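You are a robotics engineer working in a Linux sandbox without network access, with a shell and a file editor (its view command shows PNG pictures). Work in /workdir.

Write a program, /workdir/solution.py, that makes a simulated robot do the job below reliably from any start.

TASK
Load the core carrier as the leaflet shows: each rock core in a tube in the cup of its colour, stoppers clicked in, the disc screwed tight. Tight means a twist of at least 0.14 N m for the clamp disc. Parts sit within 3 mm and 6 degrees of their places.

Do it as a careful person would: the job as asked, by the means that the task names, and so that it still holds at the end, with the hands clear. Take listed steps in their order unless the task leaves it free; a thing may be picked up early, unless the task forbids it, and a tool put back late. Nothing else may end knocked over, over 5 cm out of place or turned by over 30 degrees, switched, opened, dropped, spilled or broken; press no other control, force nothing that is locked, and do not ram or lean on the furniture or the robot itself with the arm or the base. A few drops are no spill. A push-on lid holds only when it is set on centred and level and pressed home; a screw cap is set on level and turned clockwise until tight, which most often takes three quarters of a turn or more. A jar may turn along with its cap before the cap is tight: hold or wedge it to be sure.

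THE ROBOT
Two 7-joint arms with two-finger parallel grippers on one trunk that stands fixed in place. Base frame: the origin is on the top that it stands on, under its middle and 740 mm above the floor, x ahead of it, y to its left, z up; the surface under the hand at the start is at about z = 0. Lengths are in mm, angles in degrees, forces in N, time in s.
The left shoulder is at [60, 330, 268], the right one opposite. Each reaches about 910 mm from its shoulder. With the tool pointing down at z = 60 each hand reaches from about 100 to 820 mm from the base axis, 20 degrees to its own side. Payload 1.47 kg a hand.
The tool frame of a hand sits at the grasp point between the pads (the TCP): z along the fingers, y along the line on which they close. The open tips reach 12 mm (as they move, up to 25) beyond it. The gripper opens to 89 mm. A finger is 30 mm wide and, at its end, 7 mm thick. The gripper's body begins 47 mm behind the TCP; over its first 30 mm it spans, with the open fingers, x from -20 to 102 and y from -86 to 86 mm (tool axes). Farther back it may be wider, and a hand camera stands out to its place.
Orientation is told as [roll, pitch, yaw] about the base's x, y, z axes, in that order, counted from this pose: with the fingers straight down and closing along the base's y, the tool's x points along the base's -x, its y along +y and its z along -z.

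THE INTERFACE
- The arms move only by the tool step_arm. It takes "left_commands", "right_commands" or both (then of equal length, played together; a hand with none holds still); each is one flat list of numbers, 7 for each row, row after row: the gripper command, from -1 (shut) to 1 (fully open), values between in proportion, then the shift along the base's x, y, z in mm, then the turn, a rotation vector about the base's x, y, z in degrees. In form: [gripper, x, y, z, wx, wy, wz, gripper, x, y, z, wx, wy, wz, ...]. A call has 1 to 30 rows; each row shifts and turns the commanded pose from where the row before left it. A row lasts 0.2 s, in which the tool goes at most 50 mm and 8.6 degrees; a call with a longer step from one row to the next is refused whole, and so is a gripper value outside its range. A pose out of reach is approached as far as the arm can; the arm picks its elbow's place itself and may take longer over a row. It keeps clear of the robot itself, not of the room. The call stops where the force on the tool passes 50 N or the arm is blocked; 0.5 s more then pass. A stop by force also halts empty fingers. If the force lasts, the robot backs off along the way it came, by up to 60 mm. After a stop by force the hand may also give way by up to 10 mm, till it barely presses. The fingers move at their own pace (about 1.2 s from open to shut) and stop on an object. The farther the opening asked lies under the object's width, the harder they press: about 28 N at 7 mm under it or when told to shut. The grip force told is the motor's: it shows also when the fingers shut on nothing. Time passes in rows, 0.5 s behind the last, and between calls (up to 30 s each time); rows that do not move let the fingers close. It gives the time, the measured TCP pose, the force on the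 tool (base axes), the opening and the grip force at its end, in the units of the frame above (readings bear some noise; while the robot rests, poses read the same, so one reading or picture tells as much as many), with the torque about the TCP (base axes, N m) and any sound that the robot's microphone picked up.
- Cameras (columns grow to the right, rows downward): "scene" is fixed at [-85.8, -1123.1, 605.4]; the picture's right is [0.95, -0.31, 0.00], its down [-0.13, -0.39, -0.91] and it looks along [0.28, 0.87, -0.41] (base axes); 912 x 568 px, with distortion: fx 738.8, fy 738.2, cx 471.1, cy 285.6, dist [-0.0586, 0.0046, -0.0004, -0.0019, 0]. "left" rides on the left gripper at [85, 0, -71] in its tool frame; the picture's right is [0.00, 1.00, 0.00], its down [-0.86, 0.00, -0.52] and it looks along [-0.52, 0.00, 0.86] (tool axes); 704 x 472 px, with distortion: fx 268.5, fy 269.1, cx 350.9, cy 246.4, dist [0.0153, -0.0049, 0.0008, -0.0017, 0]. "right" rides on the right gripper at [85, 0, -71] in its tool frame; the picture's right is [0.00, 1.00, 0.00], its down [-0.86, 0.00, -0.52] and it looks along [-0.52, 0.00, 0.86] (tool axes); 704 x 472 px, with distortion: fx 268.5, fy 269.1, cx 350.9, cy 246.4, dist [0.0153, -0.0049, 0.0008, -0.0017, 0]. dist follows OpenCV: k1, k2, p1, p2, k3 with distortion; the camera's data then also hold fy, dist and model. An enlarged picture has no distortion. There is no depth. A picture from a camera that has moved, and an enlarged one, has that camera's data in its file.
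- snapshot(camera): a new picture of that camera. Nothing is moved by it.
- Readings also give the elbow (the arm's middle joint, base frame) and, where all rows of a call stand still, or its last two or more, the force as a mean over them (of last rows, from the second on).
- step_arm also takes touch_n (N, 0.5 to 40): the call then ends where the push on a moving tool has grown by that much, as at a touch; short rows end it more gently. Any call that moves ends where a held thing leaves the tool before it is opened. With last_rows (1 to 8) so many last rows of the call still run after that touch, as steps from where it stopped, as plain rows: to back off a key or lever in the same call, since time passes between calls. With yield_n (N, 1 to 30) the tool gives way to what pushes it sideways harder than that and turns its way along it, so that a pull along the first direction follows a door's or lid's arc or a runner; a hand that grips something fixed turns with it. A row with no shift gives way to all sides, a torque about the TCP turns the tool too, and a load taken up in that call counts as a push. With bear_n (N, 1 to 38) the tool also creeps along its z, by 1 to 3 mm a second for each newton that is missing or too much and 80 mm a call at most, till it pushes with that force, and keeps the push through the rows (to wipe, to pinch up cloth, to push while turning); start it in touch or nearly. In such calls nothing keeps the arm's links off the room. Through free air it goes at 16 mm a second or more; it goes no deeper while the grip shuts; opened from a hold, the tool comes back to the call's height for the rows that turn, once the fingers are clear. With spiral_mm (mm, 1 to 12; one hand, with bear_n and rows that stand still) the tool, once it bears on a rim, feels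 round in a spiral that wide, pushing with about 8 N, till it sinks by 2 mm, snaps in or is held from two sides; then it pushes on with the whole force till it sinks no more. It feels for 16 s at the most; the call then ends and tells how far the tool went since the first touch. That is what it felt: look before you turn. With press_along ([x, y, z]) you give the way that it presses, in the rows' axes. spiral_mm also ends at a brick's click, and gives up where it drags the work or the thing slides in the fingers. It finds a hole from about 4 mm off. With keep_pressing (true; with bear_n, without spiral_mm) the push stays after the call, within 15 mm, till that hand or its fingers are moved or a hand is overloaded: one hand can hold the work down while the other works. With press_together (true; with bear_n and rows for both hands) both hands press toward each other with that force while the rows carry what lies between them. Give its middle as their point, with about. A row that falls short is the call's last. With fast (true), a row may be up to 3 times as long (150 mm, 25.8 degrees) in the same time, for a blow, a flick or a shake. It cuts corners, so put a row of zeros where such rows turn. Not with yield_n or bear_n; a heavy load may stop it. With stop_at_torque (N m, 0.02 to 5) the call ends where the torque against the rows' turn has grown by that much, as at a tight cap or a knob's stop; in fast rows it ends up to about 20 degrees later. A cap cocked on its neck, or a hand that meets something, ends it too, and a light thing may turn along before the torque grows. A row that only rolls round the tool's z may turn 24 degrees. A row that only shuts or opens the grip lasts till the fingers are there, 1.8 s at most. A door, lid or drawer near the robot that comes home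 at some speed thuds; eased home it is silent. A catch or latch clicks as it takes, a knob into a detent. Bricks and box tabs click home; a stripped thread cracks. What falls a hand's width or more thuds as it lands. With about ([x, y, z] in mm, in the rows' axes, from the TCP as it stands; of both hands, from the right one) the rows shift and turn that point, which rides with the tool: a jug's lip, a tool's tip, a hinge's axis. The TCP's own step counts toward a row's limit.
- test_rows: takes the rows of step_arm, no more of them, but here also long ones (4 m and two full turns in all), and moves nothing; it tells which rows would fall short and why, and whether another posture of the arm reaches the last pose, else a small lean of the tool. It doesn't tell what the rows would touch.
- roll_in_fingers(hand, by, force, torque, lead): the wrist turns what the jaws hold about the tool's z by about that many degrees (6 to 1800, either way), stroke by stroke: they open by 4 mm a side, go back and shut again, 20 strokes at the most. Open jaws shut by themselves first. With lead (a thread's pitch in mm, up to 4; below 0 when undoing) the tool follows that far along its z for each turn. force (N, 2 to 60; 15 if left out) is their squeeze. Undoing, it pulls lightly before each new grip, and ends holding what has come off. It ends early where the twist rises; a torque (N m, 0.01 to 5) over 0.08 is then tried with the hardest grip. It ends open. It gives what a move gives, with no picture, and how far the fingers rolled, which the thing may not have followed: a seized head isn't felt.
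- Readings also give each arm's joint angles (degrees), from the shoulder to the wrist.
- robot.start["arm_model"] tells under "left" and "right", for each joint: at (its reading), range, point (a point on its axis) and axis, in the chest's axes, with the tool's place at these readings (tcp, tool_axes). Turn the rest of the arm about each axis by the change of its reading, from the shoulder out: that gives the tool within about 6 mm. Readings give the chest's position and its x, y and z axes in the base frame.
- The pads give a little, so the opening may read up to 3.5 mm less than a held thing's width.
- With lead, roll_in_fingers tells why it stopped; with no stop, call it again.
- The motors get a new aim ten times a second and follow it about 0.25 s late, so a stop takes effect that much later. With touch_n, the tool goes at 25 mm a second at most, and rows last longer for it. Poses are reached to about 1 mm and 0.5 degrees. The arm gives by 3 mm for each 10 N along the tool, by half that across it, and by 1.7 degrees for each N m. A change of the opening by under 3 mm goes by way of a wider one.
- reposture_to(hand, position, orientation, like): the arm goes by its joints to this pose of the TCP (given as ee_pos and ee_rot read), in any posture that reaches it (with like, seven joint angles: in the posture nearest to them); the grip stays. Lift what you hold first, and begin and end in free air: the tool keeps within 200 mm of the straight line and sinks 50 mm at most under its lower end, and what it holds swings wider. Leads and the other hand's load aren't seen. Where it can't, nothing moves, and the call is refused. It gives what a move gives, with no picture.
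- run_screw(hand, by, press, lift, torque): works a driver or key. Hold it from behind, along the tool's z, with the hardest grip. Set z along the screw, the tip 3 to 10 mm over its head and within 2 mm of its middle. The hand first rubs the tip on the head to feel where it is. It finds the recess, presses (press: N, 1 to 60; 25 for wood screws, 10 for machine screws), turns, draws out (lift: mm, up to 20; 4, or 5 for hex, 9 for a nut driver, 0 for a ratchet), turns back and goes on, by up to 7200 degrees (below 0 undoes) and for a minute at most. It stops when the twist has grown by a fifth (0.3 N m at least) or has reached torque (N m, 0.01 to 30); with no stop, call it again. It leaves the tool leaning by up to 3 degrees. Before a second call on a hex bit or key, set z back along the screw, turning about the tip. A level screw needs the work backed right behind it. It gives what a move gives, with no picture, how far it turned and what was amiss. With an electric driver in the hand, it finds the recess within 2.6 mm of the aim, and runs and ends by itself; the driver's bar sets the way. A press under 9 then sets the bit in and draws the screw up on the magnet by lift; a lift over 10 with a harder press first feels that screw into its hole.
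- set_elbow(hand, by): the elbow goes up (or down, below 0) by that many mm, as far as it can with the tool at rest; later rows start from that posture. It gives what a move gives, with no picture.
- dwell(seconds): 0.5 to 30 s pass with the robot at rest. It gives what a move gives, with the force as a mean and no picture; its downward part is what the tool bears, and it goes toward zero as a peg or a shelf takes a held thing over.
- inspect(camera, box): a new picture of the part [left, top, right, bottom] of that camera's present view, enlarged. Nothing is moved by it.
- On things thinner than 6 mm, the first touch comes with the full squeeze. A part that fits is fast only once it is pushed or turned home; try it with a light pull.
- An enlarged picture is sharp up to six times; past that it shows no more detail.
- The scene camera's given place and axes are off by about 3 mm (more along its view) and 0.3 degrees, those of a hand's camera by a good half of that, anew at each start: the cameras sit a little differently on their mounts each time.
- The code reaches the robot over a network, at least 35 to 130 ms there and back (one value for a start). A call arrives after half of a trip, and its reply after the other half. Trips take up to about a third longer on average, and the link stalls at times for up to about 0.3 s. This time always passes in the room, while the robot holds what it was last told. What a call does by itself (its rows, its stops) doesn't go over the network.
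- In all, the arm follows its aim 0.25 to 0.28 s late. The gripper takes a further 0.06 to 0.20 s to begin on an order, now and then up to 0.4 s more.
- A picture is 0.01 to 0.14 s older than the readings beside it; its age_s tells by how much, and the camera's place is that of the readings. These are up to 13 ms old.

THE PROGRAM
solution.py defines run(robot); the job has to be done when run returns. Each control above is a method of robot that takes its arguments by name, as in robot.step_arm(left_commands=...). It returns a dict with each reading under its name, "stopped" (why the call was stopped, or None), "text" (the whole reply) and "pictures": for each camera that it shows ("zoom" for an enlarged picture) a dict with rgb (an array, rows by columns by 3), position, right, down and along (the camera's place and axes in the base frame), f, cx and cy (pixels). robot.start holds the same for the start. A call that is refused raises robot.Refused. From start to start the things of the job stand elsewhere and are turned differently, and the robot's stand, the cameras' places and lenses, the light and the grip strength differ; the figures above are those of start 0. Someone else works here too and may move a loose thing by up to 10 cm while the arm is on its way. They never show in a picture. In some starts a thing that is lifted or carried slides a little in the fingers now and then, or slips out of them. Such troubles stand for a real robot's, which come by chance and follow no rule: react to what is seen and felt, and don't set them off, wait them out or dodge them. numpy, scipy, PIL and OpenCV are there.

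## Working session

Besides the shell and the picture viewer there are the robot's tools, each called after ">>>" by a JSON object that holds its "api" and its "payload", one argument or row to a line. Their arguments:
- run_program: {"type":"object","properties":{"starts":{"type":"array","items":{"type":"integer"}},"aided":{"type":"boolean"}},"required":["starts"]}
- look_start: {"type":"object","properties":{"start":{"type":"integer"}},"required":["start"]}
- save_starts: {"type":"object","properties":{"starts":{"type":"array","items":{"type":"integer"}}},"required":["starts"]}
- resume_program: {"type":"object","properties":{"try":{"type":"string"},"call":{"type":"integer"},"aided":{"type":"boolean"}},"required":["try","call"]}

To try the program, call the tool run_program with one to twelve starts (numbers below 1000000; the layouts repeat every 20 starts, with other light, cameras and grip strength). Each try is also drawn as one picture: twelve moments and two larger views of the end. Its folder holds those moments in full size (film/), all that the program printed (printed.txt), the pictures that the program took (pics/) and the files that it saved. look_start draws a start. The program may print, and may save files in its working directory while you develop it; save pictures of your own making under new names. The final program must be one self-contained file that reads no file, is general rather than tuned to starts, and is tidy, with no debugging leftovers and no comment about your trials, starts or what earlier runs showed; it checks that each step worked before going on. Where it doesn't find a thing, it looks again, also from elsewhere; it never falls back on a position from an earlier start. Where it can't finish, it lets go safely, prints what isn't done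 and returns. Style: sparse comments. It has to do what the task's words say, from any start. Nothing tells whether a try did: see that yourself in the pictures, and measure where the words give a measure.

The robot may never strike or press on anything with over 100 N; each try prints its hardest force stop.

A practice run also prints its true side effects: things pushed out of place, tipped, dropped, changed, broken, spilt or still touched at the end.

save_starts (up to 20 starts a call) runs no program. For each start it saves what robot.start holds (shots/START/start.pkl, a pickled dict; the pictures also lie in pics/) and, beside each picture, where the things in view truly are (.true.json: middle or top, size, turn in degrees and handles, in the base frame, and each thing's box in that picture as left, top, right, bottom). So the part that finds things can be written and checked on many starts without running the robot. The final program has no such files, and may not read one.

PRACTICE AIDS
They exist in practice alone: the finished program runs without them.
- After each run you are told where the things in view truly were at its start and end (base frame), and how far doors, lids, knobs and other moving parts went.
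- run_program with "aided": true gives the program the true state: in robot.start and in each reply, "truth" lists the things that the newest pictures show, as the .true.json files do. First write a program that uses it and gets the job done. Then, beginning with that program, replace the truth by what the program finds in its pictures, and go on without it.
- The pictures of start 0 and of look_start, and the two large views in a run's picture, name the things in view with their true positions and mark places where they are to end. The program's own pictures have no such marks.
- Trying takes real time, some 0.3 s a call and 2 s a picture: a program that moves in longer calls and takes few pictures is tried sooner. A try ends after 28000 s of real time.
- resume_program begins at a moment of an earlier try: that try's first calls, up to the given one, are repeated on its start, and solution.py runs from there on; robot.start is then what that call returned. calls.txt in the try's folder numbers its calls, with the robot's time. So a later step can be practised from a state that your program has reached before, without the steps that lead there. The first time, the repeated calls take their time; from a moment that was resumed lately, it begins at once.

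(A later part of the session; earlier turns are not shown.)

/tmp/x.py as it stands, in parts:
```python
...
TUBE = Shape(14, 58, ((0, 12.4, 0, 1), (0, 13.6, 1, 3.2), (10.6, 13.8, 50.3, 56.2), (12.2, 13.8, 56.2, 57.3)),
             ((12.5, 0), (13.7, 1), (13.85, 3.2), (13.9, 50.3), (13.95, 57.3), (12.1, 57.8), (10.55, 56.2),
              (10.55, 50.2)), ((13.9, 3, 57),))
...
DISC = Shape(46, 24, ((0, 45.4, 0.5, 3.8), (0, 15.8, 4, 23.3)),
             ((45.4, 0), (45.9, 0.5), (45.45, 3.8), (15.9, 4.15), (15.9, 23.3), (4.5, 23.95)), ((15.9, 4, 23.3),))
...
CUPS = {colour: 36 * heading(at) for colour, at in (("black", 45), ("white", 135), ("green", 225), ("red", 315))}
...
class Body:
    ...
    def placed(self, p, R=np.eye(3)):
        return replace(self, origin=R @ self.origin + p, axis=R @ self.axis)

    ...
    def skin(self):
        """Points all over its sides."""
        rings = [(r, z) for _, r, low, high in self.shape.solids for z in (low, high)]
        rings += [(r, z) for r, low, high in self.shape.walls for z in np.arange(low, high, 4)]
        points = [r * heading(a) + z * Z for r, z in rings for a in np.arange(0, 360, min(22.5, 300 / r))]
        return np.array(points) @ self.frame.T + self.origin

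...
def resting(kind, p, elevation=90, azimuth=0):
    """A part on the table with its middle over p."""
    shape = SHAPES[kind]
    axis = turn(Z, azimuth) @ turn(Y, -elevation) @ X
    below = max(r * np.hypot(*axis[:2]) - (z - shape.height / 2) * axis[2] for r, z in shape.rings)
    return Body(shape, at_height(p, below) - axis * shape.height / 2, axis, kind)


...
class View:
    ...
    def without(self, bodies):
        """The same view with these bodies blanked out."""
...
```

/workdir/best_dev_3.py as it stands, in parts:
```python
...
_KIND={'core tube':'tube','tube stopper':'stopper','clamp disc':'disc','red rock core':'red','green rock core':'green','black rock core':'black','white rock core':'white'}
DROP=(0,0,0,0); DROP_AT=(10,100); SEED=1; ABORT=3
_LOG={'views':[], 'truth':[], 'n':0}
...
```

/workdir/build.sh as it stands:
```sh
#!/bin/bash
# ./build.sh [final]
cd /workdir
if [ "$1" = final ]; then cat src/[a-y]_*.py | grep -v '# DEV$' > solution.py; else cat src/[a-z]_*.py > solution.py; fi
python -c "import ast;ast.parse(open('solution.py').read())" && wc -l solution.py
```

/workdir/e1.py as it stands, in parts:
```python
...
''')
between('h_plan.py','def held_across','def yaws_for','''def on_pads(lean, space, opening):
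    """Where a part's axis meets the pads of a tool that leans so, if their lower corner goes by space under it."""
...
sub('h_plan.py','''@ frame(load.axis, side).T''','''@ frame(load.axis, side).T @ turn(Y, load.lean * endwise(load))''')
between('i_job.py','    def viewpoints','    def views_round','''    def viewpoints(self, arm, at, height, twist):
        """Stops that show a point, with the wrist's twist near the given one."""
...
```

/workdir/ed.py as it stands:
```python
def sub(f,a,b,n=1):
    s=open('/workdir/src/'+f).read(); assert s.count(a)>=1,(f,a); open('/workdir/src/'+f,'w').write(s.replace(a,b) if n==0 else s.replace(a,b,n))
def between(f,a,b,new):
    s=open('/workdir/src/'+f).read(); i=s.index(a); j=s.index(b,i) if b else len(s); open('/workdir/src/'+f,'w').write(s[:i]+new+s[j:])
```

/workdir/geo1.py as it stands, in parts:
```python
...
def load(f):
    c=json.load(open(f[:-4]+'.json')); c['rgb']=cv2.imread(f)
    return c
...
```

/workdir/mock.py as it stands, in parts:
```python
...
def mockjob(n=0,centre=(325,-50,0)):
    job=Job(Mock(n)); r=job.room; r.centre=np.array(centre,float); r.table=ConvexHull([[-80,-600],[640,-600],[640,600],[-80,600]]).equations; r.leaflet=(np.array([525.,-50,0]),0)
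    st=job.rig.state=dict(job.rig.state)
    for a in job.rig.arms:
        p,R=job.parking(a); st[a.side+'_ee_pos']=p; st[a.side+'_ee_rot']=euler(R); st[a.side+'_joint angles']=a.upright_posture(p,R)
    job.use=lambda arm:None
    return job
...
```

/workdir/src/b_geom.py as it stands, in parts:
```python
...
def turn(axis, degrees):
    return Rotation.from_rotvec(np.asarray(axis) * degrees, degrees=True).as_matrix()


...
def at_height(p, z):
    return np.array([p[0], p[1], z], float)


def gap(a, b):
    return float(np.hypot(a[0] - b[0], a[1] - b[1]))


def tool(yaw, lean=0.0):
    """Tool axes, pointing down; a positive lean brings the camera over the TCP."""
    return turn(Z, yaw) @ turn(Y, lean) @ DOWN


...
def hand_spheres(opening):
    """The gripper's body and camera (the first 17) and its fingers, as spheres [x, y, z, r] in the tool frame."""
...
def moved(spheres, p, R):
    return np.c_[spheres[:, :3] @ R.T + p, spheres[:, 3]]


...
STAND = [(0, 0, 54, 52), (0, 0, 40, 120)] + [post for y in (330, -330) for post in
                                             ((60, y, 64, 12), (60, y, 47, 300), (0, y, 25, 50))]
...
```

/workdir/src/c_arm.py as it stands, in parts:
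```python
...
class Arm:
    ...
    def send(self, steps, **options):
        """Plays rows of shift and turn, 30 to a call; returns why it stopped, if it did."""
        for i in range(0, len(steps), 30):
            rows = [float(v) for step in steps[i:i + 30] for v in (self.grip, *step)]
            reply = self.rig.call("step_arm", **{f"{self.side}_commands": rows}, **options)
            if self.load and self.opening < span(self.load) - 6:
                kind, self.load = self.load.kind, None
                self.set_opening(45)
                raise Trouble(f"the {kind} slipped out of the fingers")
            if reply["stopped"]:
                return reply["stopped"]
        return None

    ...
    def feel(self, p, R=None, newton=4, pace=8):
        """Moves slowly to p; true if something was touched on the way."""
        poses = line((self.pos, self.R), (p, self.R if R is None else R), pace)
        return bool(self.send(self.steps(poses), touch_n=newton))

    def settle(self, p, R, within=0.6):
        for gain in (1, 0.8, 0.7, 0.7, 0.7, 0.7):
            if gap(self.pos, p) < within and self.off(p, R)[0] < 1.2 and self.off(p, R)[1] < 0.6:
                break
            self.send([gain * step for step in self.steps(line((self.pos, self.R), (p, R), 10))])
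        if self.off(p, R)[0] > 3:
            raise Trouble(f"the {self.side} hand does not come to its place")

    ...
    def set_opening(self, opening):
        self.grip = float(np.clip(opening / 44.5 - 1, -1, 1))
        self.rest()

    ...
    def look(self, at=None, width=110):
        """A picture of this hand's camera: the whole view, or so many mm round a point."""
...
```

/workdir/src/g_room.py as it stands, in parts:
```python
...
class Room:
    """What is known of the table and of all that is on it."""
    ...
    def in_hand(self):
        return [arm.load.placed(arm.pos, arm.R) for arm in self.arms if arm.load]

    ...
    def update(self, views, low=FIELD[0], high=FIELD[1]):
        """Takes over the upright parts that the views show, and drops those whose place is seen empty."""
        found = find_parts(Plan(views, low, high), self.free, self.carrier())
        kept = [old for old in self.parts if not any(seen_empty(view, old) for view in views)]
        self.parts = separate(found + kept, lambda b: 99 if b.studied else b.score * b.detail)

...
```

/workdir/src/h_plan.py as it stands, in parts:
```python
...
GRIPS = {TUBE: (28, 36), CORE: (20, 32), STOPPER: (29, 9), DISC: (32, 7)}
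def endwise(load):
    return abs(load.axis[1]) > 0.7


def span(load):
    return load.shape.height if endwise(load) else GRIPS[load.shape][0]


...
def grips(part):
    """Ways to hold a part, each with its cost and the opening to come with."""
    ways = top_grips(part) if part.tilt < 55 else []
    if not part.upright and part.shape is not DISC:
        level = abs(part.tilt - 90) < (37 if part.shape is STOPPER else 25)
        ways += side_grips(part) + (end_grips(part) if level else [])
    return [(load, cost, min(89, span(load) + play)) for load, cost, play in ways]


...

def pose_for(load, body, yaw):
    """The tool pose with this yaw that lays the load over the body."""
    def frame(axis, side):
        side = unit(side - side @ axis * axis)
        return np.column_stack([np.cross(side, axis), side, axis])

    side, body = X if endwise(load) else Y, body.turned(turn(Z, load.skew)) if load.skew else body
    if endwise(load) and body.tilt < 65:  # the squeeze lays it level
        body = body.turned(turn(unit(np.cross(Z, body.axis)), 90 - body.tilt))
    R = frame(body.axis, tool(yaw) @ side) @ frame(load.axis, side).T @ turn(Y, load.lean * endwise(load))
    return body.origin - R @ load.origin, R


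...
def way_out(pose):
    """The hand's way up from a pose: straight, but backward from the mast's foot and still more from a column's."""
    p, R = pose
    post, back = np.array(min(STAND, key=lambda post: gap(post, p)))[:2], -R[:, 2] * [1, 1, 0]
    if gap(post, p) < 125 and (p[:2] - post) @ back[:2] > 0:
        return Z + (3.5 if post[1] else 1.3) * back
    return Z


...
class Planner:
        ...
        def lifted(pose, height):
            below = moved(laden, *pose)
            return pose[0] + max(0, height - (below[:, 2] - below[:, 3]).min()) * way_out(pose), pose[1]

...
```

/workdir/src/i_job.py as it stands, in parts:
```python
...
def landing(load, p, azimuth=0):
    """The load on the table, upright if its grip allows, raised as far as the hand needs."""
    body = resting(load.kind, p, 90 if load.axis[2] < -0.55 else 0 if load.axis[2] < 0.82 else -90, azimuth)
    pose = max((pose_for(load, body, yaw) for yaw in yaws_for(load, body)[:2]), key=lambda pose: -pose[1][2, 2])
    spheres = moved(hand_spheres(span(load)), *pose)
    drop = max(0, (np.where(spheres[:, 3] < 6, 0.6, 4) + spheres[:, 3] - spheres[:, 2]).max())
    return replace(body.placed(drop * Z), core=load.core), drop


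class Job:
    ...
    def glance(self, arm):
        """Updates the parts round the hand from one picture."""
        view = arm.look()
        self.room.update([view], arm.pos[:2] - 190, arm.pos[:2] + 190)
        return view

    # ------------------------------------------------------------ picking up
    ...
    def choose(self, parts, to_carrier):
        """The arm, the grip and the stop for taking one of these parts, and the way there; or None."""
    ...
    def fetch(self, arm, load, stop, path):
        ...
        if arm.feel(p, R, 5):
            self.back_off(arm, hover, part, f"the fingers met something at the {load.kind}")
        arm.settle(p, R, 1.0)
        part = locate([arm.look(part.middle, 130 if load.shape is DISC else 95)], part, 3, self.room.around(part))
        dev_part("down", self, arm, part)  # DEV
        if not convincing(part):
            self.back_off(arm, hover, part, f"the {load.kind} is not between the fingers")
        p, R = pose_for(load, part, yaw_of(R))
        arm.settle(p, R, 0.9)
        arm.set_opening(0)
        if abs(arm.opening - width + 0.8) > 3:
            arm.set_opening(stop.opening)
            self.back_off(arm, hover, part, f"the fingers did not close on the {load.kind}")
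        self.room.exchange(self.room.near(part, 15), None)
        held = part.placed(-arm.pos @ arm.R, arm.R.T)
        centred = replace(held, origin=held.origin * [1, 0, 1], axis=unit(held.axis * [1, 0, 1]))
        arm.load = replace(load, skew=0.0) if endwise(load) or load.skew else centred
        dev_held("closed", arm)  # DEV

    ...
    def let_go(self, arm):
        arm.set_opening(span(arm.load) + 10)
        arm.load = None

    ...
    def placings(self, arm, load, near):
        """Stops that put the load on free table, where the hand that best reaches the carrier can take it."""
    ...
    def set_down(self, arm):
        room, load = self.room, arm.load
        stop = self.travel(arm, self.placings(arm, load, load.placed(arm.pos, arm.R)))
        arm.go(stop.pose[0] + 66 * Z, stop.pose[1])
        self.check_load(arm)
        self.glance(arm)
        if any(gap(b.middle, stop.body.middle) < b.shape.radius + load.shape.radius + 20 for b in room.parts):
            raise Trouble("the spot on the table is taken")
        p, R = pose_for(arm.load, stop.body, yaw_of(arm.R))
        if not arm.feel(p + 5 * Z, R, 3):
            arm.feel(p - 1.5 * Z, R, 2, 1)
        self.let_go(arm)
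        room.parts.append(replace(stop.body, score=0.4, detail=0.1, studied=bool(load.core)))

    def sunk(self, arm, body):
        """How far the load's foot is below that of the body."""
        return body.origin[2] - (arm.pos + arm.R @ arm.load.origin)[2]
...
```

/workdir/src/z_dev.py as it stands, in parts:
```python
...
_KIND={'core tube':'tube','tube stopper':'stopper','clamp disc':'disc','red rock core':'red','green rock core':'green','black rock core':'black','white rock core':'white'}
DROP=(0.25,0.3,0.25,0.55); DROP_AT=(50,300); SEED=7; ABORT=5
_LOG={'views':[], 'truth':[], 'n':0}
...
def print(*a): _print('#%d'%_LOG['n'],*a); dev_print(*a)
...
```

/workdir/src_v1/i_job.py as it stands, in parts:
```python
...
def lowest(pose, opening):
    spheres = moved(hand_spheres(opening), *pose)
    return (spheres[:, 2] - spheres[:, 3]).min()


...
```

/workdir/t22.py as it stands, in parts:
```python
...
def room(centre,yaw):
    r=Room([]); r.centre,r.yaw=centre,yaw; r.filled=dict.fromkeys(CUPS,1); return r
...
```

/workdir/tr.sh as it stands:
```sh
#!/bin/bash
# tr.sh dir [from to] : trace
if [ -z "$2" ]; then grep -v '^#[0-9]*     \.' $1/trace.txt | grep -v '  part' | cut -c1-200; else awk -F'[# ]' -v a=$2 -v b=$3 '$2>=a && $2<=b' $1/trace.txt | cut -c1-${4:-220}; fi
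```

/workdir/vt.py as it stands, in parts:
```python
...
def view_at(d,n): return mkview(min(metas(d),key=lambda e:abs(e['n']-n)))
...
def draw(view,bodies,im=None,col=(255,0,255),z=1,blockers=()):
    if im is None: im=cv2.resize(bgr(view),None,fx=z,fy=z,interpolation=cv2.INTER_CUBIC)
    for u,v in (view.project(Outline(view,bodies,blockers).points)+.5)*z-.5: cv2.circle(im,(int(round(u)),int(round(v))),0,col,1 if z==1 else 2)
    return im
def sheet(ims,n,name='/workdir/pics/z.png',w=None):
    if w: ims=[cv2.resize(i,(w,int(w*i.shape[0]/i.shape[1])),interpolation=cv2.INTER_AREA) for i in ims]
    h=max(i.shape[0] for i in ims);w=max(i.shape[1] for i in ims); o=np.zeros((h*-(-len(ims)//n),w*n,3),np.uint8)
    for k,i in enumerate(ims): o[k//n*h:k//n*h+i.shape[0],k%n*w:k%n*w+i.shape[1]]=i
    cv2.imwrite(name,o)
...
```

```bash
cd /workdir; ./tr.sh runs/055_start219 318 362 190 | grep -v "test " | head -42; echo; ./tr.sh runs/055_start212 1014 1045 190 | head -40
```

```text
#318     . step_a r 8  420.40 [119.6 -85.3 100. ] [   0.3  -40.1 -123.5] F [ 0.2 -0.1  0. ] 38.1 [ 57   4  13 138   7  78   9]  
#319     . step_a r 1  421.40 [120.7 -86.  100. ] [   0.3  -40.  -123.5] F [ 0.3  0.2 -0.6] 42.6 [ 56   4  12 138   7  78   9]  
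#320     . step_a r 1  422.20 [120.5 -84.  102.5] [  -0.4  -39.9 -123. ] F [ 0.1 -0.5  1. ] 42.6 [ 56   4  12 137   8  78   8]  
#321     . step_a r 1  423.00 [120.9 -84.3 102.1] [  -0.2  -40.  -123.1] F [ 0.3  0.3 -0.6] 42.6 [ 56   4  12 137   7  78   8]  
#323     . step_a r 1  424.30 [120.9 -84.3 102.1] [  -0.2  -40.  -123.1] F [ 0.3 -0.1  0.5] 42.6 [ 56   4  12 137   7  78   8]  
#324 hover tube [  96.57 -122.49   13.95] 0.76 tube err [-0.35 -0.34  0.36]
#325     . step_a r 1  425.40 [120.1 -85.9 101.9] [  -0.2  -40.  -123.1] F [0.  0.7 0.2] 42.6 [ 56   4  12 138   8  78   8]  
#326     . step_a r 9 {'touch_n': 5} 428.80 [121.2 -85.8  29.7] [  -0.2  -40.  -123.1] F [ 0.1 -0.7  0.5] 42.6 [ 56  15  12 139   6  66   9]  
#327     . step_a r 1  429.60 [121.  -85.7  31.9] [   0.5  -39.9 -123.5] F [-0.3 -0.6 -0.1] 42.6 [ 57  14  13 139   6  66   9]  
#328     . step_a r 1  430.40 [120.9 -85.9  31.8] [   0.5  -40.  -123.5] F [-0.3  0.6  0.5] 42.6 [ 57  14  13 139   6  66   9]  
#329 down tube [  96.95 -122.19   13.95] 0.72 tube err [ 0.01 -0.2   0.06]
#330     . step_a r 1  432.10 [120.9 -85.9  31.8] [   0.5  -40.  -123.5] F [0.9 0.6 0.1] 27.3 [ 57  14  13 139   6  66   9]  
#331     . step_a r 1  432.90 [120.9 -85.9  31.8] [   0.5  -40.  -123.5] F [0.  0.  0.6] 27.3 [ 57  14  13 139   6  66   9]  
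#334     . step_a r 16  438.00 [322.5 113.6 117.9] [   0.    50.1 -134.9] F [-0.4 -1.1 -1.3] 27.3 [  30    9   29  136 -135   19  142]  
#335     . step_a r 1  439.60 [322.1 112.3 109.2] [   0.    50.1 -134.9] F [ 0.  -0.5  0.1] 27.3 [  30   10   29  136 -136   20  143]  
#336     . step_a r 1  440.30 [322.  112.3 109.3] [   0.    50.1 -134.9] F [0.6 0.1 0.3] 27.3 [  30   10   29  136 -136   20  143]  
#337 held tube 0.54 seen [ 0.36  0.   -0.4 ] [0.02 0.   0.02] 0.54
#338     . step_a r 1  442.30 [322.  112.3 109.2] [   0.    50.1 -134.9] F [-0.6  0.  -0.6] 27.3 [  30   10   29  136 -136   20  143]  
#339 Trying again: the spot on the table is taken
#339 STATE saved
#341     . step_a r 6  444.50 [443.8 115.6 116.6] [   0.1   49.7 -150.2] F [-0.1 -0.5  0.1] 27.3 [  31   20   19  122 -118   22  128]  
#342     . step_a r 1  445.40 [445.5 116.4 110.1] [  -0.1   50.1 -149.9] F [-0.6  0.1 -0.4] 27.3 [  31   21   20  122 -120   22  130]  
#343     . step_a r 1  446.20 [445.  117.  110.7] [  -0.1   50.1 -149.9] F [ 0.7 -0.8  0.2] 27.3 [  31   21   20  122 -120   22  130]  
#344 held tube 0.54 seen [ 0.22  0.   -0.27] [0.02 0.   0.02] 0.54
#345     . step_a r 1  448.20 [445.  117.  110.6] [  -0.1   50.1 -149.9] F [ 0.2 -0.2 -1. ] 27.3 [  31   21   20  122 -120   22  130]  
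#346 Trying again: the spot on the table is taken
#346 STATE saved
#348     . step_a r 8  450.80 [297.7 211.4 118.1] [   0.1   50.  -135.1] F [-0.5  1.1 -0.6] 27.3 [  41   21   28  123 -115   26  125]  
#349     . step_a r 1  451.60 [297.1 212.2 109.3] [   0.    50.  -135.2] F [ 0.4  1.  -0.3] 27.3 [  41   22   28  122 -117   27  126]  
#350     . step_a r 1  452.60 [297.3 212.  109.2] [   0.    50.  -135.2] F [-0.3  0.2 -1.1] 27.3 [  41   22   28  122 -117   27  126]  
#351 held tube 0.61 seen [ 0.15  0.   -0.2 ] [0.02 0.   0.02] 0.65
#352     . step_a r 1  454.50 [297.3 212.  109.2] [   0.    50.  -135.2] F [ 0.7  0.2 -1. ] 27.3 [  41   22   28  122 -117   27  126]  
#353 Trying again: the spot on the table is taken
#353 STATE saved
#355     . step_a r 8  457.10 [445.4 116.6 117.4] [   0.    49.9 -149.8] F [0.2 0.  0.1] 27.3 [  31   20   19  122 -118   21  128]  
#356     . step_a r 1  457.90 [443.9 116.6 109.1] [  -0.3   50.2 -150.4] F [ 0.7  0.3 -1.8] 27.3 [  31   21   19  122 -121   23  130]  
#357     . step_a r 1  458.70 [444.3 116.3 109.2] [  -0.2   50.2 -150.3] F [-0.2 -0.2  0.1] 27.3 [  31   21   19  122 -121   22  130]  
#358 held tube 0.53 seen [ 0.45  0.   -0.47] [0.02 0.   0.02] 0.54
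#359     . step_a r 1  460.70 [444.3 116.3 109.2] [  -0.2   50.2 -150.3] F [-0.2 -0.6 -0.2] 27.3 [  31   21   19  122 -121   22  130]  
#360 Trying again: the spot on the table is taken
#362     . step_a r 8  463.30 [296.3 211.9 117.4] [   0.1   49.8 -135.2] F [0.6 0.3 0.2] 27.3 [  41   21   28  123 -115   26  124]  

#1014 recognise green [ 410.   -200.      9.75] [('green', 90, 0.57), ('green', 0, 0.1), ('green', 90, 0.57)]
#1014 free 90.49 [ 409.41 -199.03    8.95] 0.71
#1014 STUDY green [ 409. -199.    9.] tilt 90 0.71 green err [-0.6 -0.  -1.1] 90
#1016 option right green [ 428.55 -209.89    9.13] -2.60 [-0.64  0.   -0.77] -209.57 False True
#1017     . step_a r 25  1195.30 [ 397.9 -192.1  138.6] [ -0.2  50.5 150.7] F [-0.7  0.9 -0.2] 88.9 [ 27  18  36 146 101 -63 -22]  
#1018     . step_a r 1  1196.90 [ 398.  -192.2  138.7] [ -0.3  50.4 150.5] F [-0.3  0.3  0.2] 35.0 [ 27  18  36 146 101 -63 -22]  
#1019     . step_a r 2  1197.80 [ 398.7 -192.1  101.2] [  0.3  50.4 150.4] F [ 0.  -0.3 -0.4] 35.0 [ 29  26  33 146  95 -65 -14]  
#1020     . step_a r 1  1198.60 [ 398.6 -192.1  101.3] [  0.3  50.4 150.5] F [-0.4 -0.2  0. ] 35.0 [ 29  26  33 146  95 -65 -14]  
#1022     . step_a r 1  1199.50 [ 398.6 -192.1  101.3] [  0.3  50.4 150.5] F [ 0.4 -0.3 -0.5] 35.0 [ 29  26  33 146  95 -65 -14]  
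#1023 hover green [ 429.08 -210.6     9.13] 0.72 green err [-0.61  0.64  0.92]
#1024     . step_a r 9 {'touch_n': 5} 1203.20 [ 397.5 -194.7   30.4] [  0.3  50.4 150.4] F [ 0.2 -0.3 -0.1] 35.0 [ 34  41  27 145  84 -68   1]  
#1025     . step_a r 1  1204.00 [ 398.2 -192.9   29.3] [ -0.4  50.9 150.4] F [-0.1  0.2  0.5] 35.0 [ 34  41  26 145  83 -68   2]  
#1026     . step_a r 1  1204.70 [ 398.2 -192.9   29.5] [ -0.5  50.9 150.4] F [ 0.5  0.  -0.6] 35.0 [ 34  41  26 145  83 -68   2]  
#1027 down green [ 429.03 -210.6     9.13] 0.71 green err [-0.64  0.63  0.87]
#1028     . step_a r 1  1205.70 [ 398.4 -192.7   29.6] [  0.3  50.4 150.4] F [ 1.  -1.7 -1.1] 35.0 [ 34  41  26 145  84 -68   0]  
#1029     . step_a r 1  1207.10 [ 398.1 -193.2   29.6] [  0.3  50.4 150.4] F [-0.6  0.3  1. ] 19.5 [ 34  41  26 145  84 -68   1]  
#1030     . step_a r 1  1207.80 [ 398.  -193.2   29.6] [  0.3  50.4 150.4] F [ 0.4  0.2 -0.2] 19.5 [ 34  41  26 145  84 -68   1]  
#1031 Trying again: the right hand finds no way
#1031 STATE saved
#1031 Trying again: the right hand finds no way
#1031 Trying again: the right hand finds no way
#1033     . step_a r 6 {'touch_n': 4} 1222.50 [ 404.1 -203.2   70.4] [  0.2  50.4 150.4] F [-0.1  0.1 -0.5] 19.5 [ 31  31  29 147  88 -65  -6]  
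#1033 Trying again: the right hand finds no way
#1035     . step_a r 6 {'touch_n': 4} 1228.60 [ 411.  -212.2  110.3] [  0.2  50.4 150.4] F [ 0.5  1.4 -1.1] 19.5 [ 28  22  30 148  94 -61 -16]  
#1036     . step_a r 3  1229.80 [ 410.5 -211.9  198.8] [  0.3  50.3 150.5] F [-0.5 -0.4 -0.5] 19.5 [ 24   5  34 143 110 -58 -40]  
#1037     . repost r 0 {'hand': 'right'} 1231.40 [401.  -98.4 173.9] [-13.6  39.  157.6] F [ 0.7 -0.9 -0.6] 19.5 [ 26   4  37 140 110 -42 -42]  
#1038     . repost r 0 {'hand': 'right'} 1232.70 [398.3  27.3 165.4] [  -3.1   40.6 -146. ] F [-0.8  0.  -0.2] 19.5 [ 26   3  37 139  89 -18 -68]  
#1039     . repost r 0 {'hand': 'right'} 1233.90 [323.8 107.1 146.1] [  9.2  35.4 -88.8] F [-1.1  1.4  0.4] 19.5 [ 24   4  39 139  67   6 -91]  
#1040     . repost r 0 {'hand': 'right'} 1235.20 [225.2 101.6 113.1] [  9.8  25.2 -38.7] F [ 0.4 -0.2 -0.7] 19.5 [  24    3   39  140   44   29 -113]  
#1041     . repost r 0 {'hand': 'right'} 1236.50 [161.3  14.6  85.9] [-0.8 23.2  4.5] F [-0.5  0.9 -1. ] 19.5 [  24    3   39  140   22   53 -136]  
#1042     . repost r 0 {'hand': 'right'} 1237.70 [ 162.9 -111.5   95.8] [-13.7  36.9  39.4] F [-0.7  0.  -0.4] 19.5 [  24    4   40  139    0   77 -159]  
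#1043     . repost r 0 {'hand': 'right'} 1238.90 [ 283.6 -171.8  135.3] [-13.3  27.1  12.7] F [ 0.   1.  -0.7] 19.5 [  11   -5   26  138    0   77 -160]  
#1044     . repost r 0 {'hand': 'right'} 1240.00 [ 359.3 -288.6  184.7] [-10.9  17.6 -13.5] F [ 0.  -0.4  0.1] 19.5 [  -5  -13   15  136    0   77 -160]  
#1045     . repost r 0 {'hand': 'right'} 1241.30 [ 363.9 -433.   240.4] [ -6.2   8.3 -39.3] F [-0.1  0.2 -1.2] 19.5 [ -25  -21    8  134    0   77 -160]  
```

```bash
cd /workdir && cat > t24.py <<'E'
from vt import *
import pickle
d='runs/055_start219'; S=pickle.load(open(d+'/states.pkl','rb'))
for n in (339,346,353):
    print(n,[(b['kind'],b['origin'].round().tolist(),round(b['score'],2)) for b in S[n]['room']['parts'] if b['kind']=='tube' or b['origin'][1]>60])
ims=[]
for n in (339,346):
    v=view_at(d,n); e=v.meta; load=Body(TUBE,np.array(e['load'][1]),np.array(e['load'][2]),'tube').placed(v.hand_pos,v.hand_R)
    r=Room([]); r.__dict__.update(S[n]['room'],arms=[]); 
    for w in (v,v.without([load])):
        r.parts=[]; r.update([w],v.hand_pos[:2]-190,v.hand_pos[:2]+190); print([(b.kind,b.origin.round().tolist(),round(b.score,2)) for b in r.parts])
        if w is v: ims.append(draw(v,r.parts))
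sheet(ims,2)
E
python t24.py; ./tr.sh runs/055_start215 575 590 170 | grep -v "test " | tail -12
```

```text
339 [('tube', [296.0, 16.0, 14.0], np.float64(0.52)), ('tube', [338.0, 127.0, 0.0], 0.42), ('stopper', [218.0, 148.0, 0.0], 0.83), ('stopper', [111.0, 112.0, 0.0], 0.79)]
346 [('tube', [296.0, 16.0, 14.0], np.float64(0.52)), ('tube', [338.0, 127.0, 0.0], 0.42), ('stopper', [218.0, 148.0, 0.0], 0.83), ('tube', [464.0, 126.0, 0.0], 0.4), ('stopper', [111.0, 112.0, 0.0], 0.79)]
353 [('tube', [296.0, 16.0, 14.0], np.float64(0.52)), ('tube', [338.0, 127.0, 0.0], 0.42), ('stopper', [218.0, 148.0, 0.0], 0.83), ('tube', [313.0, 226.0, 0.0], 0.4), ('stopper', [111.0, 112.0, 0.0], 0.79)]
[('tube', [338.0, 127.0, 0.0], 0.42)]
[]
[('tube', [464.0, 126.0, 0.0], 0.4)]
[]
#580     . step_a l 1  701.30 [304.8  53.3  98.8] [ -0.1   0.  134.7] F [0.2 0.2 0.3] 44.1 [ 40  -6   9 148   2  39   2]  
#581     . step_a l 1  702.10 [304.8  53.3  98.8] [ -0.1   0.  134.7] F [-0.6  0.5 -0.7] 44.1 [ 40  -6   9 148   2  39   2]  
#583     . step_a l 1  703.20 [304.8  53.3  98.8] [ -0.1   0.  134.7] F [-0.4  0.6 -0.1] 44.1 [ 40  -6   9 148   2  39   2]  
#584 recognise stopper [304.8  52.3   9.5] [('stopper', 0, 0.66), ('stopper', 58, 0.44), ('stopper', 58, 0.44), ('stopper', 90, 0.33)]
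#584 hover stopper [304.6  52.9   0. ] 0.66 stopper err [ 0.49 -0.36  0.5 ]
#585     . step_a l 9 {'touch_n': 5} 707.90 [304.9  53.   33.8] [ -0.1  -0.2 135.2] F [0.9 0.5 0.6] 44.1 [ 39   5   9 150  -2  26   5]  
#586     . step_a l 1  708.80 [304.9  52.9  34. ] [ -0.1  -0.1 135.2] F [0.6 0.9 0.1] 44.1 [ 39   5   9 150  -2  26   5]  
#587 down stopper [307.    53.87   0.  ] 0.06 white err [-49.86 -60.15  22.69]
#588     . step_a l 2  710.10 [303.9  53.8  99.5] [  0.    0.1 134.7] F [ 0.3  0.  -0.7] 44.1 [ 45  -7   4 148   1  39   3]  
#589     . step_a l 1  711.00 [304.1  53.9  99. ] [  0.   -0.1 134.7] F [0.2 0.5 0.3] 44.1 [ 45  -7   4 148   1  39   3]  
#590 Trying again: the stopper is not between the fingers
#590 STATE saved
```

View /workdir/pics/z.png

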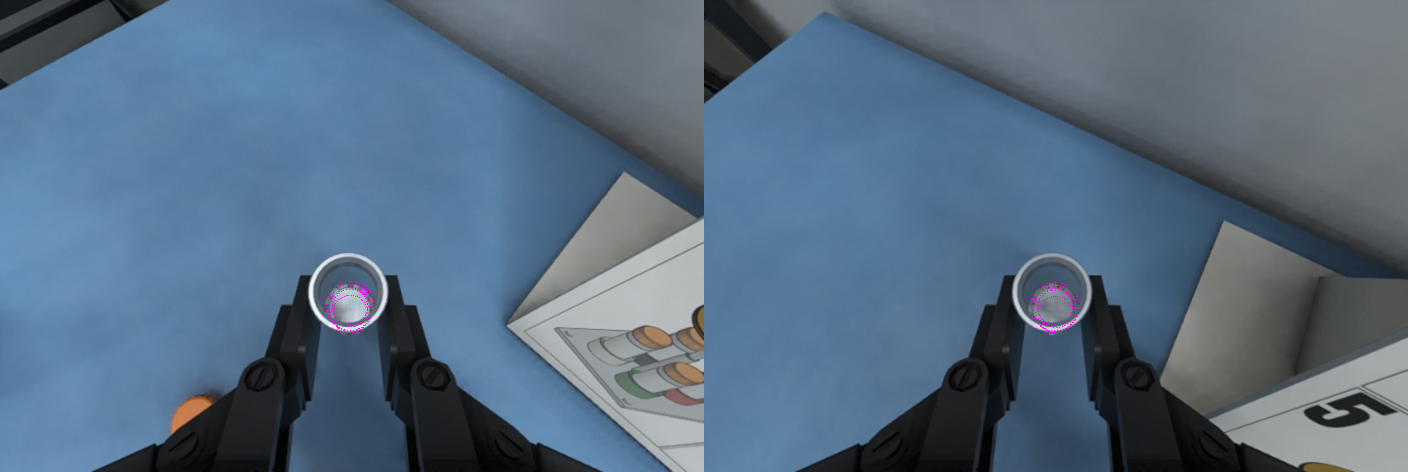

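```bash
cd /workdir && grep -h "left the tool" runs/0*/printed.txt | head -3; python - <<'E'
from ed import *
sub('i_job.py','''        view = arm.look()
        self.room.update([view], arm.pos[:2] - 190, arm.pos[:2] + 190)
        return view
''','''        self.room.update([arm.look().without(self.room.in_hand())], arm.pos[:2] - 190, arm.pos[:2] + 190)
''')
sub('h_plan.py','''def span(load):
    return load.shape.height if endwise(load) else GRIPS[load.shape][0]
''','''def by_rim(load):
    """Whether it is the disc, pinched at its rim to be turned over."""
    return load.shape is DISC and endwise(load)


def span(load):
    return 4 if by_rim(load) else load.shape.height if endwise(load) else GRIPS[load.shape][0]
''')
sub('h_plan.py','''    return [(load, cost, min(89, span(load) + play)) for load, cost, play in ways]
''','''    if part.shape is DISC and part.tilt > 165:
        ways += [(replace(part, origin=57 * Z - 2 * axis, axis=axis), 0, 20) for axis in (Y, -Y)]
    return [(load, cost, min(89, span(load) + play)) for load, cost, play in ways]
''')
sub('h_plan.py','''def pose_for(load, body, yaw):''','''def rim_lift(R):
    """The move by which fingers round the disc's rim tilt it into line with themselves."""
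    return at_height(18 * R[:, 2], 27.5)


def rim_pose(load, disc, yaw):
    """The fingers aslant round the rim of an upturned disc, or holding that of a righted one lifted."""
    R = tool(yaw) @ turn(X, -56 * load.axis[1] * np.sign(disc.axis[2]))
    return disc.middle + at_height(-49.5 * R[:, 2], 15.5) - 11 * R[:, 2] + disc.upright * rim_lift(R), R


def pose_for(load, body, yaw):''')
sub('h_plan.py','''    side, body = X if endwise(load) else Y,''','''    if by_rim(load):
        return rim_pose(load, body, yaw)
    side, body = X if endwise(load) else Y,''')
sub('h_plan.py','''    """The hand's way up from a pose: straight, but backward from the mast's foot and still more from a column's."""
    p, R = pose
    post, back = np.array(min(STAND, key=lambda post: gap(post, p)))[:2], -R[:, 2] * [1, 1, 0]
''','''    """The hand's way up from a pose: straight, but backward from a rim, the mast's foot or a column's."""
    p, R = pose
    post, back = np.array(min(STAND, key=lambda post: gap(post, p)))[:2], -R[:, 2] * [1, 1, 0]
    if abs(R[2, 1]) > 0.75:
        return R[:, 2] / R[2, 2]
''')
sub('i_job.py','''    body = resting(load.kind, p, 90 if load.axis[2] < -0.55 else 0 if load.axis[2] < 0.82 else -90, azimuth)
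''','''    elevation = 90 if load.axis[2] < -0.55 or by_rim(load) else 0 if load.axis[2] < 0.82 else -90
    body = resting(load.kind, p, elevation, azimuth)
''')
sub('i_job.py','''        arm.settle(p, R, 0.9)
        arm.set_opening(0)
''','''        arm.settle(p, R, 0.9)
        if by_rim(load):
            arm.feel(p + rim_lift(R), R, 8, 4)
        arm.set_opening(0)
''')
sub('i_job.py','''        self.let_go(arm)
        room.parts.append(replace(stop.body''','''        self.let_go(arm)
        if by_rim(load):
            arm.feel(p - 1.1 * rim_lift(R), R, 4, 4)
            arm.feel(arm.pos - 30 * R[:, 2], R, 8, 4)
        room.parts.append(replace(stop.body''')
sub('c_arm.py','''            if self.load and self.opening < span(self.load) - 6:
''','''            if self.load and (self.opening < span(self.load) - 6 or "left the tool" in str(reply["stopped"])):
''')
sub('z_dev.py','DROP=(0.25,0.3,0.25,0.55)','DROP=(0,0,0,0)')
E
grep -n "glance(" src/*.py; cat > t25.py <<'E'
from mock import *
for centre,spots in (((325,50,0),[(370,-110),(323,-80),(325,-25),(240,50),(420,60),(470,-100),(200,250),(130,-100),(300,-400),(110,60),(200,-330),(460,300)]),):
    job=mockjob(0,centre); r=job.room; r.leaflet=(np.array([525.,30,0]),0); r.filled=dict.fromkeys(CUPS,3)
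    for p in spots:
        b=resting('disc',np.array([*p,0.]),-90); r.parts=[b]; t=time.time(); c=job.choose([b],True)
        print(p,round(time.time()-t,1),c and (c[0].side,c[1].axis,c[2].pose[0],c[2].pose[1][:,2],round(c[2].merit,1),round(lowest(c[2].pose,24),1),len(c[3])))
    arm,load,stop,_=c; s=next(job.placings(arm,load,b)); print(s.pose[0],s.body.middle,load.placed(*s.pose).axis,load.placed(*s.pose).skin()[:,2].min(),lowest((s.pose[0]-1.1*rim_lift(s.pose[1]),s.pose[1]),14))
    q=(stop.pose[0]+rim_lift(stop.pose[1]),stop.pose[1]); print(load.placed(*q).axis,load.placed(*q).skin()[:,2].min())
    H=moved(hand_spheres(24),*stop.pose); print(np.sort(H[H[:,3]>6][:,2]-H[H[:,3]>6][:,3])[:3])
E
python t25.py
```

```text
#143 TROUBLE the left hand fell 127 mm short: stopped in row 14 (left hand): the held thing left the tool; the commanded pose is now the measured one
#122 TROUBLE the right hand fell 24 mm short: stopped in row 1 (right hand): the held thing left the tool; the commanded pose is now the measured one
src/i_job.py:248:    def glance(self, arm):
src/i_job.py:307:        self.glance(arm)
src/i_job.py:331:        self.glance(arm)
src/i_job.py:415:        self.glance(arm)
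(370, -110) 0.1 ('right', array([0., 1., 0.]), array([ 395.08, -153.44,   33.6 ]), array([-0.41,  0.72, -0.56]), np.float64(9.0), np.float64(3.1), 16)
(323, -80) 0.1 ('right', array([0., 1., 0.]), array([ 348.08, -123.44,   33.6 ]), array([-0.41,  0.72, -0.56]), np.float64(9.0), np.float64(3.1), 16)
(325, -25) 0.1 ('right', array([0., 1., 0.]), array([360.47, -60.47,  33.6 ]), array([-0.59,  0.59, -0.56]), np.float64(9.0), np.float64(3.1), 19)
(240, 50) 2.3 None
(420, 60) 0.8 ('left', array([-0., -1., -0.]), array([420.  , 110.16,  33.6 ]), array([-0.  , -0.83, -0.56]), np.float64(8.8), np.float64(3.1), 19)
(470, -100) 0.7 ('right', array([0., 1., 0.]), array([ 457.02, -148.45,   33.6 ]), array([ 0.21,  0.8 , -0.56]), np.float64(8.8), np.float64(3.1), 20)
(200, 250) 5.6 ('left', array([0., 1., 0.]), array([212.98, 201.55,  33.6 ]), array([-0.21,  0.8 , -0.56]), np.float64(8.7), np.float64(3.1), 34)
(130, -100) 2.9 ('left', array([-0., -1., -0.]), array([178.45, -87.02,  33.6 ]), array([-0.8 , -0.21, -0.56]), np.float64(8.9), np.float64(3.1), 25)
(300, -400) 0.1 ('right', array([0., 1., 0.]), array([ 274.92, -443.44,   33.6 ]), array([ 0.41,  0.72, -0.56]), np.float64(9.0), np.float64(3.1), 22)
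(110, 60) 1.0 ('left', array([-0., -1., -0.]), array([145.47,  24.53,  33.6 ]), array([-0.59,  0.59, -0.56]), np.float64(7.5), np.float64(3.1), 25)
(200, -330) 0.3 ('right', array([0., 1., 0.]), array([ 187.02, -378.45,   33.6 ]), array([ 0.21,  0.8 , -0.56]), np.float64(9.0), np.float64(3.1), 20)
(460, 300) 0.1 ('left', array([-0., -1., -0.]), array([460.  , 350.16,  33.6 ]), array([-0.  , -0.83, -0.56]), np.float64(9.0), np.float64(3.1), 19)
[334.91 200.09  61.15] [310. 225.  12.] [-0.4   0.4   0.83] 2.6703480214562383 4.485329782399404
[ 0.    0.56 -0.83] 2.37187745733182
[11.14 11.17 11.21]
```

```bash
cd /workdir; ./build.sh && echo "def run(robot): finish(resumed(robot,'055_start217',1096))" >> solution.py
```

```text
2112 solution.py
```

>>> {"api": "resume_program", "payload": {
  "try": "055_start217",
  "call": 1096,
  "aided": true
}}

```text
start 217: the program ran to its end; ended at 1532 s after 117 calls; force stops 0; side effects: cc clamp was dropped, not set down; picture: runs/056_start217/film.png
truly, at the start (base frame, mm): core tube middle [215.0, 305.0, 29.0], turned -94.0 degrees; red rock core middle [405.0, -70.0, 22.0], turned -104.0 degrees; core tube middle [424.0, 112.0, 29.0], turned -171.0 degrees; black rock core middle [253.0, -288.0, 22.0], turned -5.0 degrees; core tube middle [255.0, 360.0, 29.0], turned 65.0 degrees; white rock core middle [99.0, -173.0, 22.0], turned -176.0 degrees; core tube middle [222.0, 19.0, 29.0], turned -104.0 degrees; green rock core middle [362.0, -32.0, 22.0], turned 2.0 degrees; tube stopper middle [351.0, 348.0, 10.0], turned -166.0 degrees; tube stopper middle [391.0, 172.0, 10.0], turned -51.0 degrees; tube stopper middle [385.0, 290.0, 10.0], turned -129.0 degrees; tube stopper middle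 [149.0, -43.0, 10.0], turned 22.0 degrees; clamp disc middle [254.0, -97.0, 12.0], turned 45.0 degrees; core carrier leaflet middle [613.0, 36.0, 133.0], turned -91.0 degrees
truly, at the end (base frame, mm): core tube middle [350.0, 25.0, 35.0], turned -112.0 degrees; red rock core middle [350.0, 24.0, 32.0], turned -30.0 degrees; core tube middle [350.0, 75.0, 35.0], turned -173.0 degrees; black rock core middle [350.0, 75.0, 32.0], turned 11.0 degrees; core tube middle [299.0, 75.0, 35.0], turned -10.0 degrees; white rock core middle [299.0, 75.0, 32.0], turned -118.0 degrees; core tube middle [300.0, 24.0, 35.0], turned -105.0 degrees; green rock core middle [300.0, 24.0, 32.0], turned 79.0 degrees; tube stopper middle [350.0, 25.0, 67.0], turned 148.0 degrees; tube stopper middle [299.0, 75.0, 67.0], turned -35.0 degrees; tube stopper middle [187.0, 90.0, 10.0], turned 142.0 degrees; tube stopper middle [350.0, 75.0, 67.0], turned -7.0 degrees; clamp disc middle [325.0, 50.0, 88.0], turned 162.0 degrees
#1213 []
#1213 END {'black': 3, 'white': 3, 'green': 3, 'red': 3} True 1532.3 cpu 12
```

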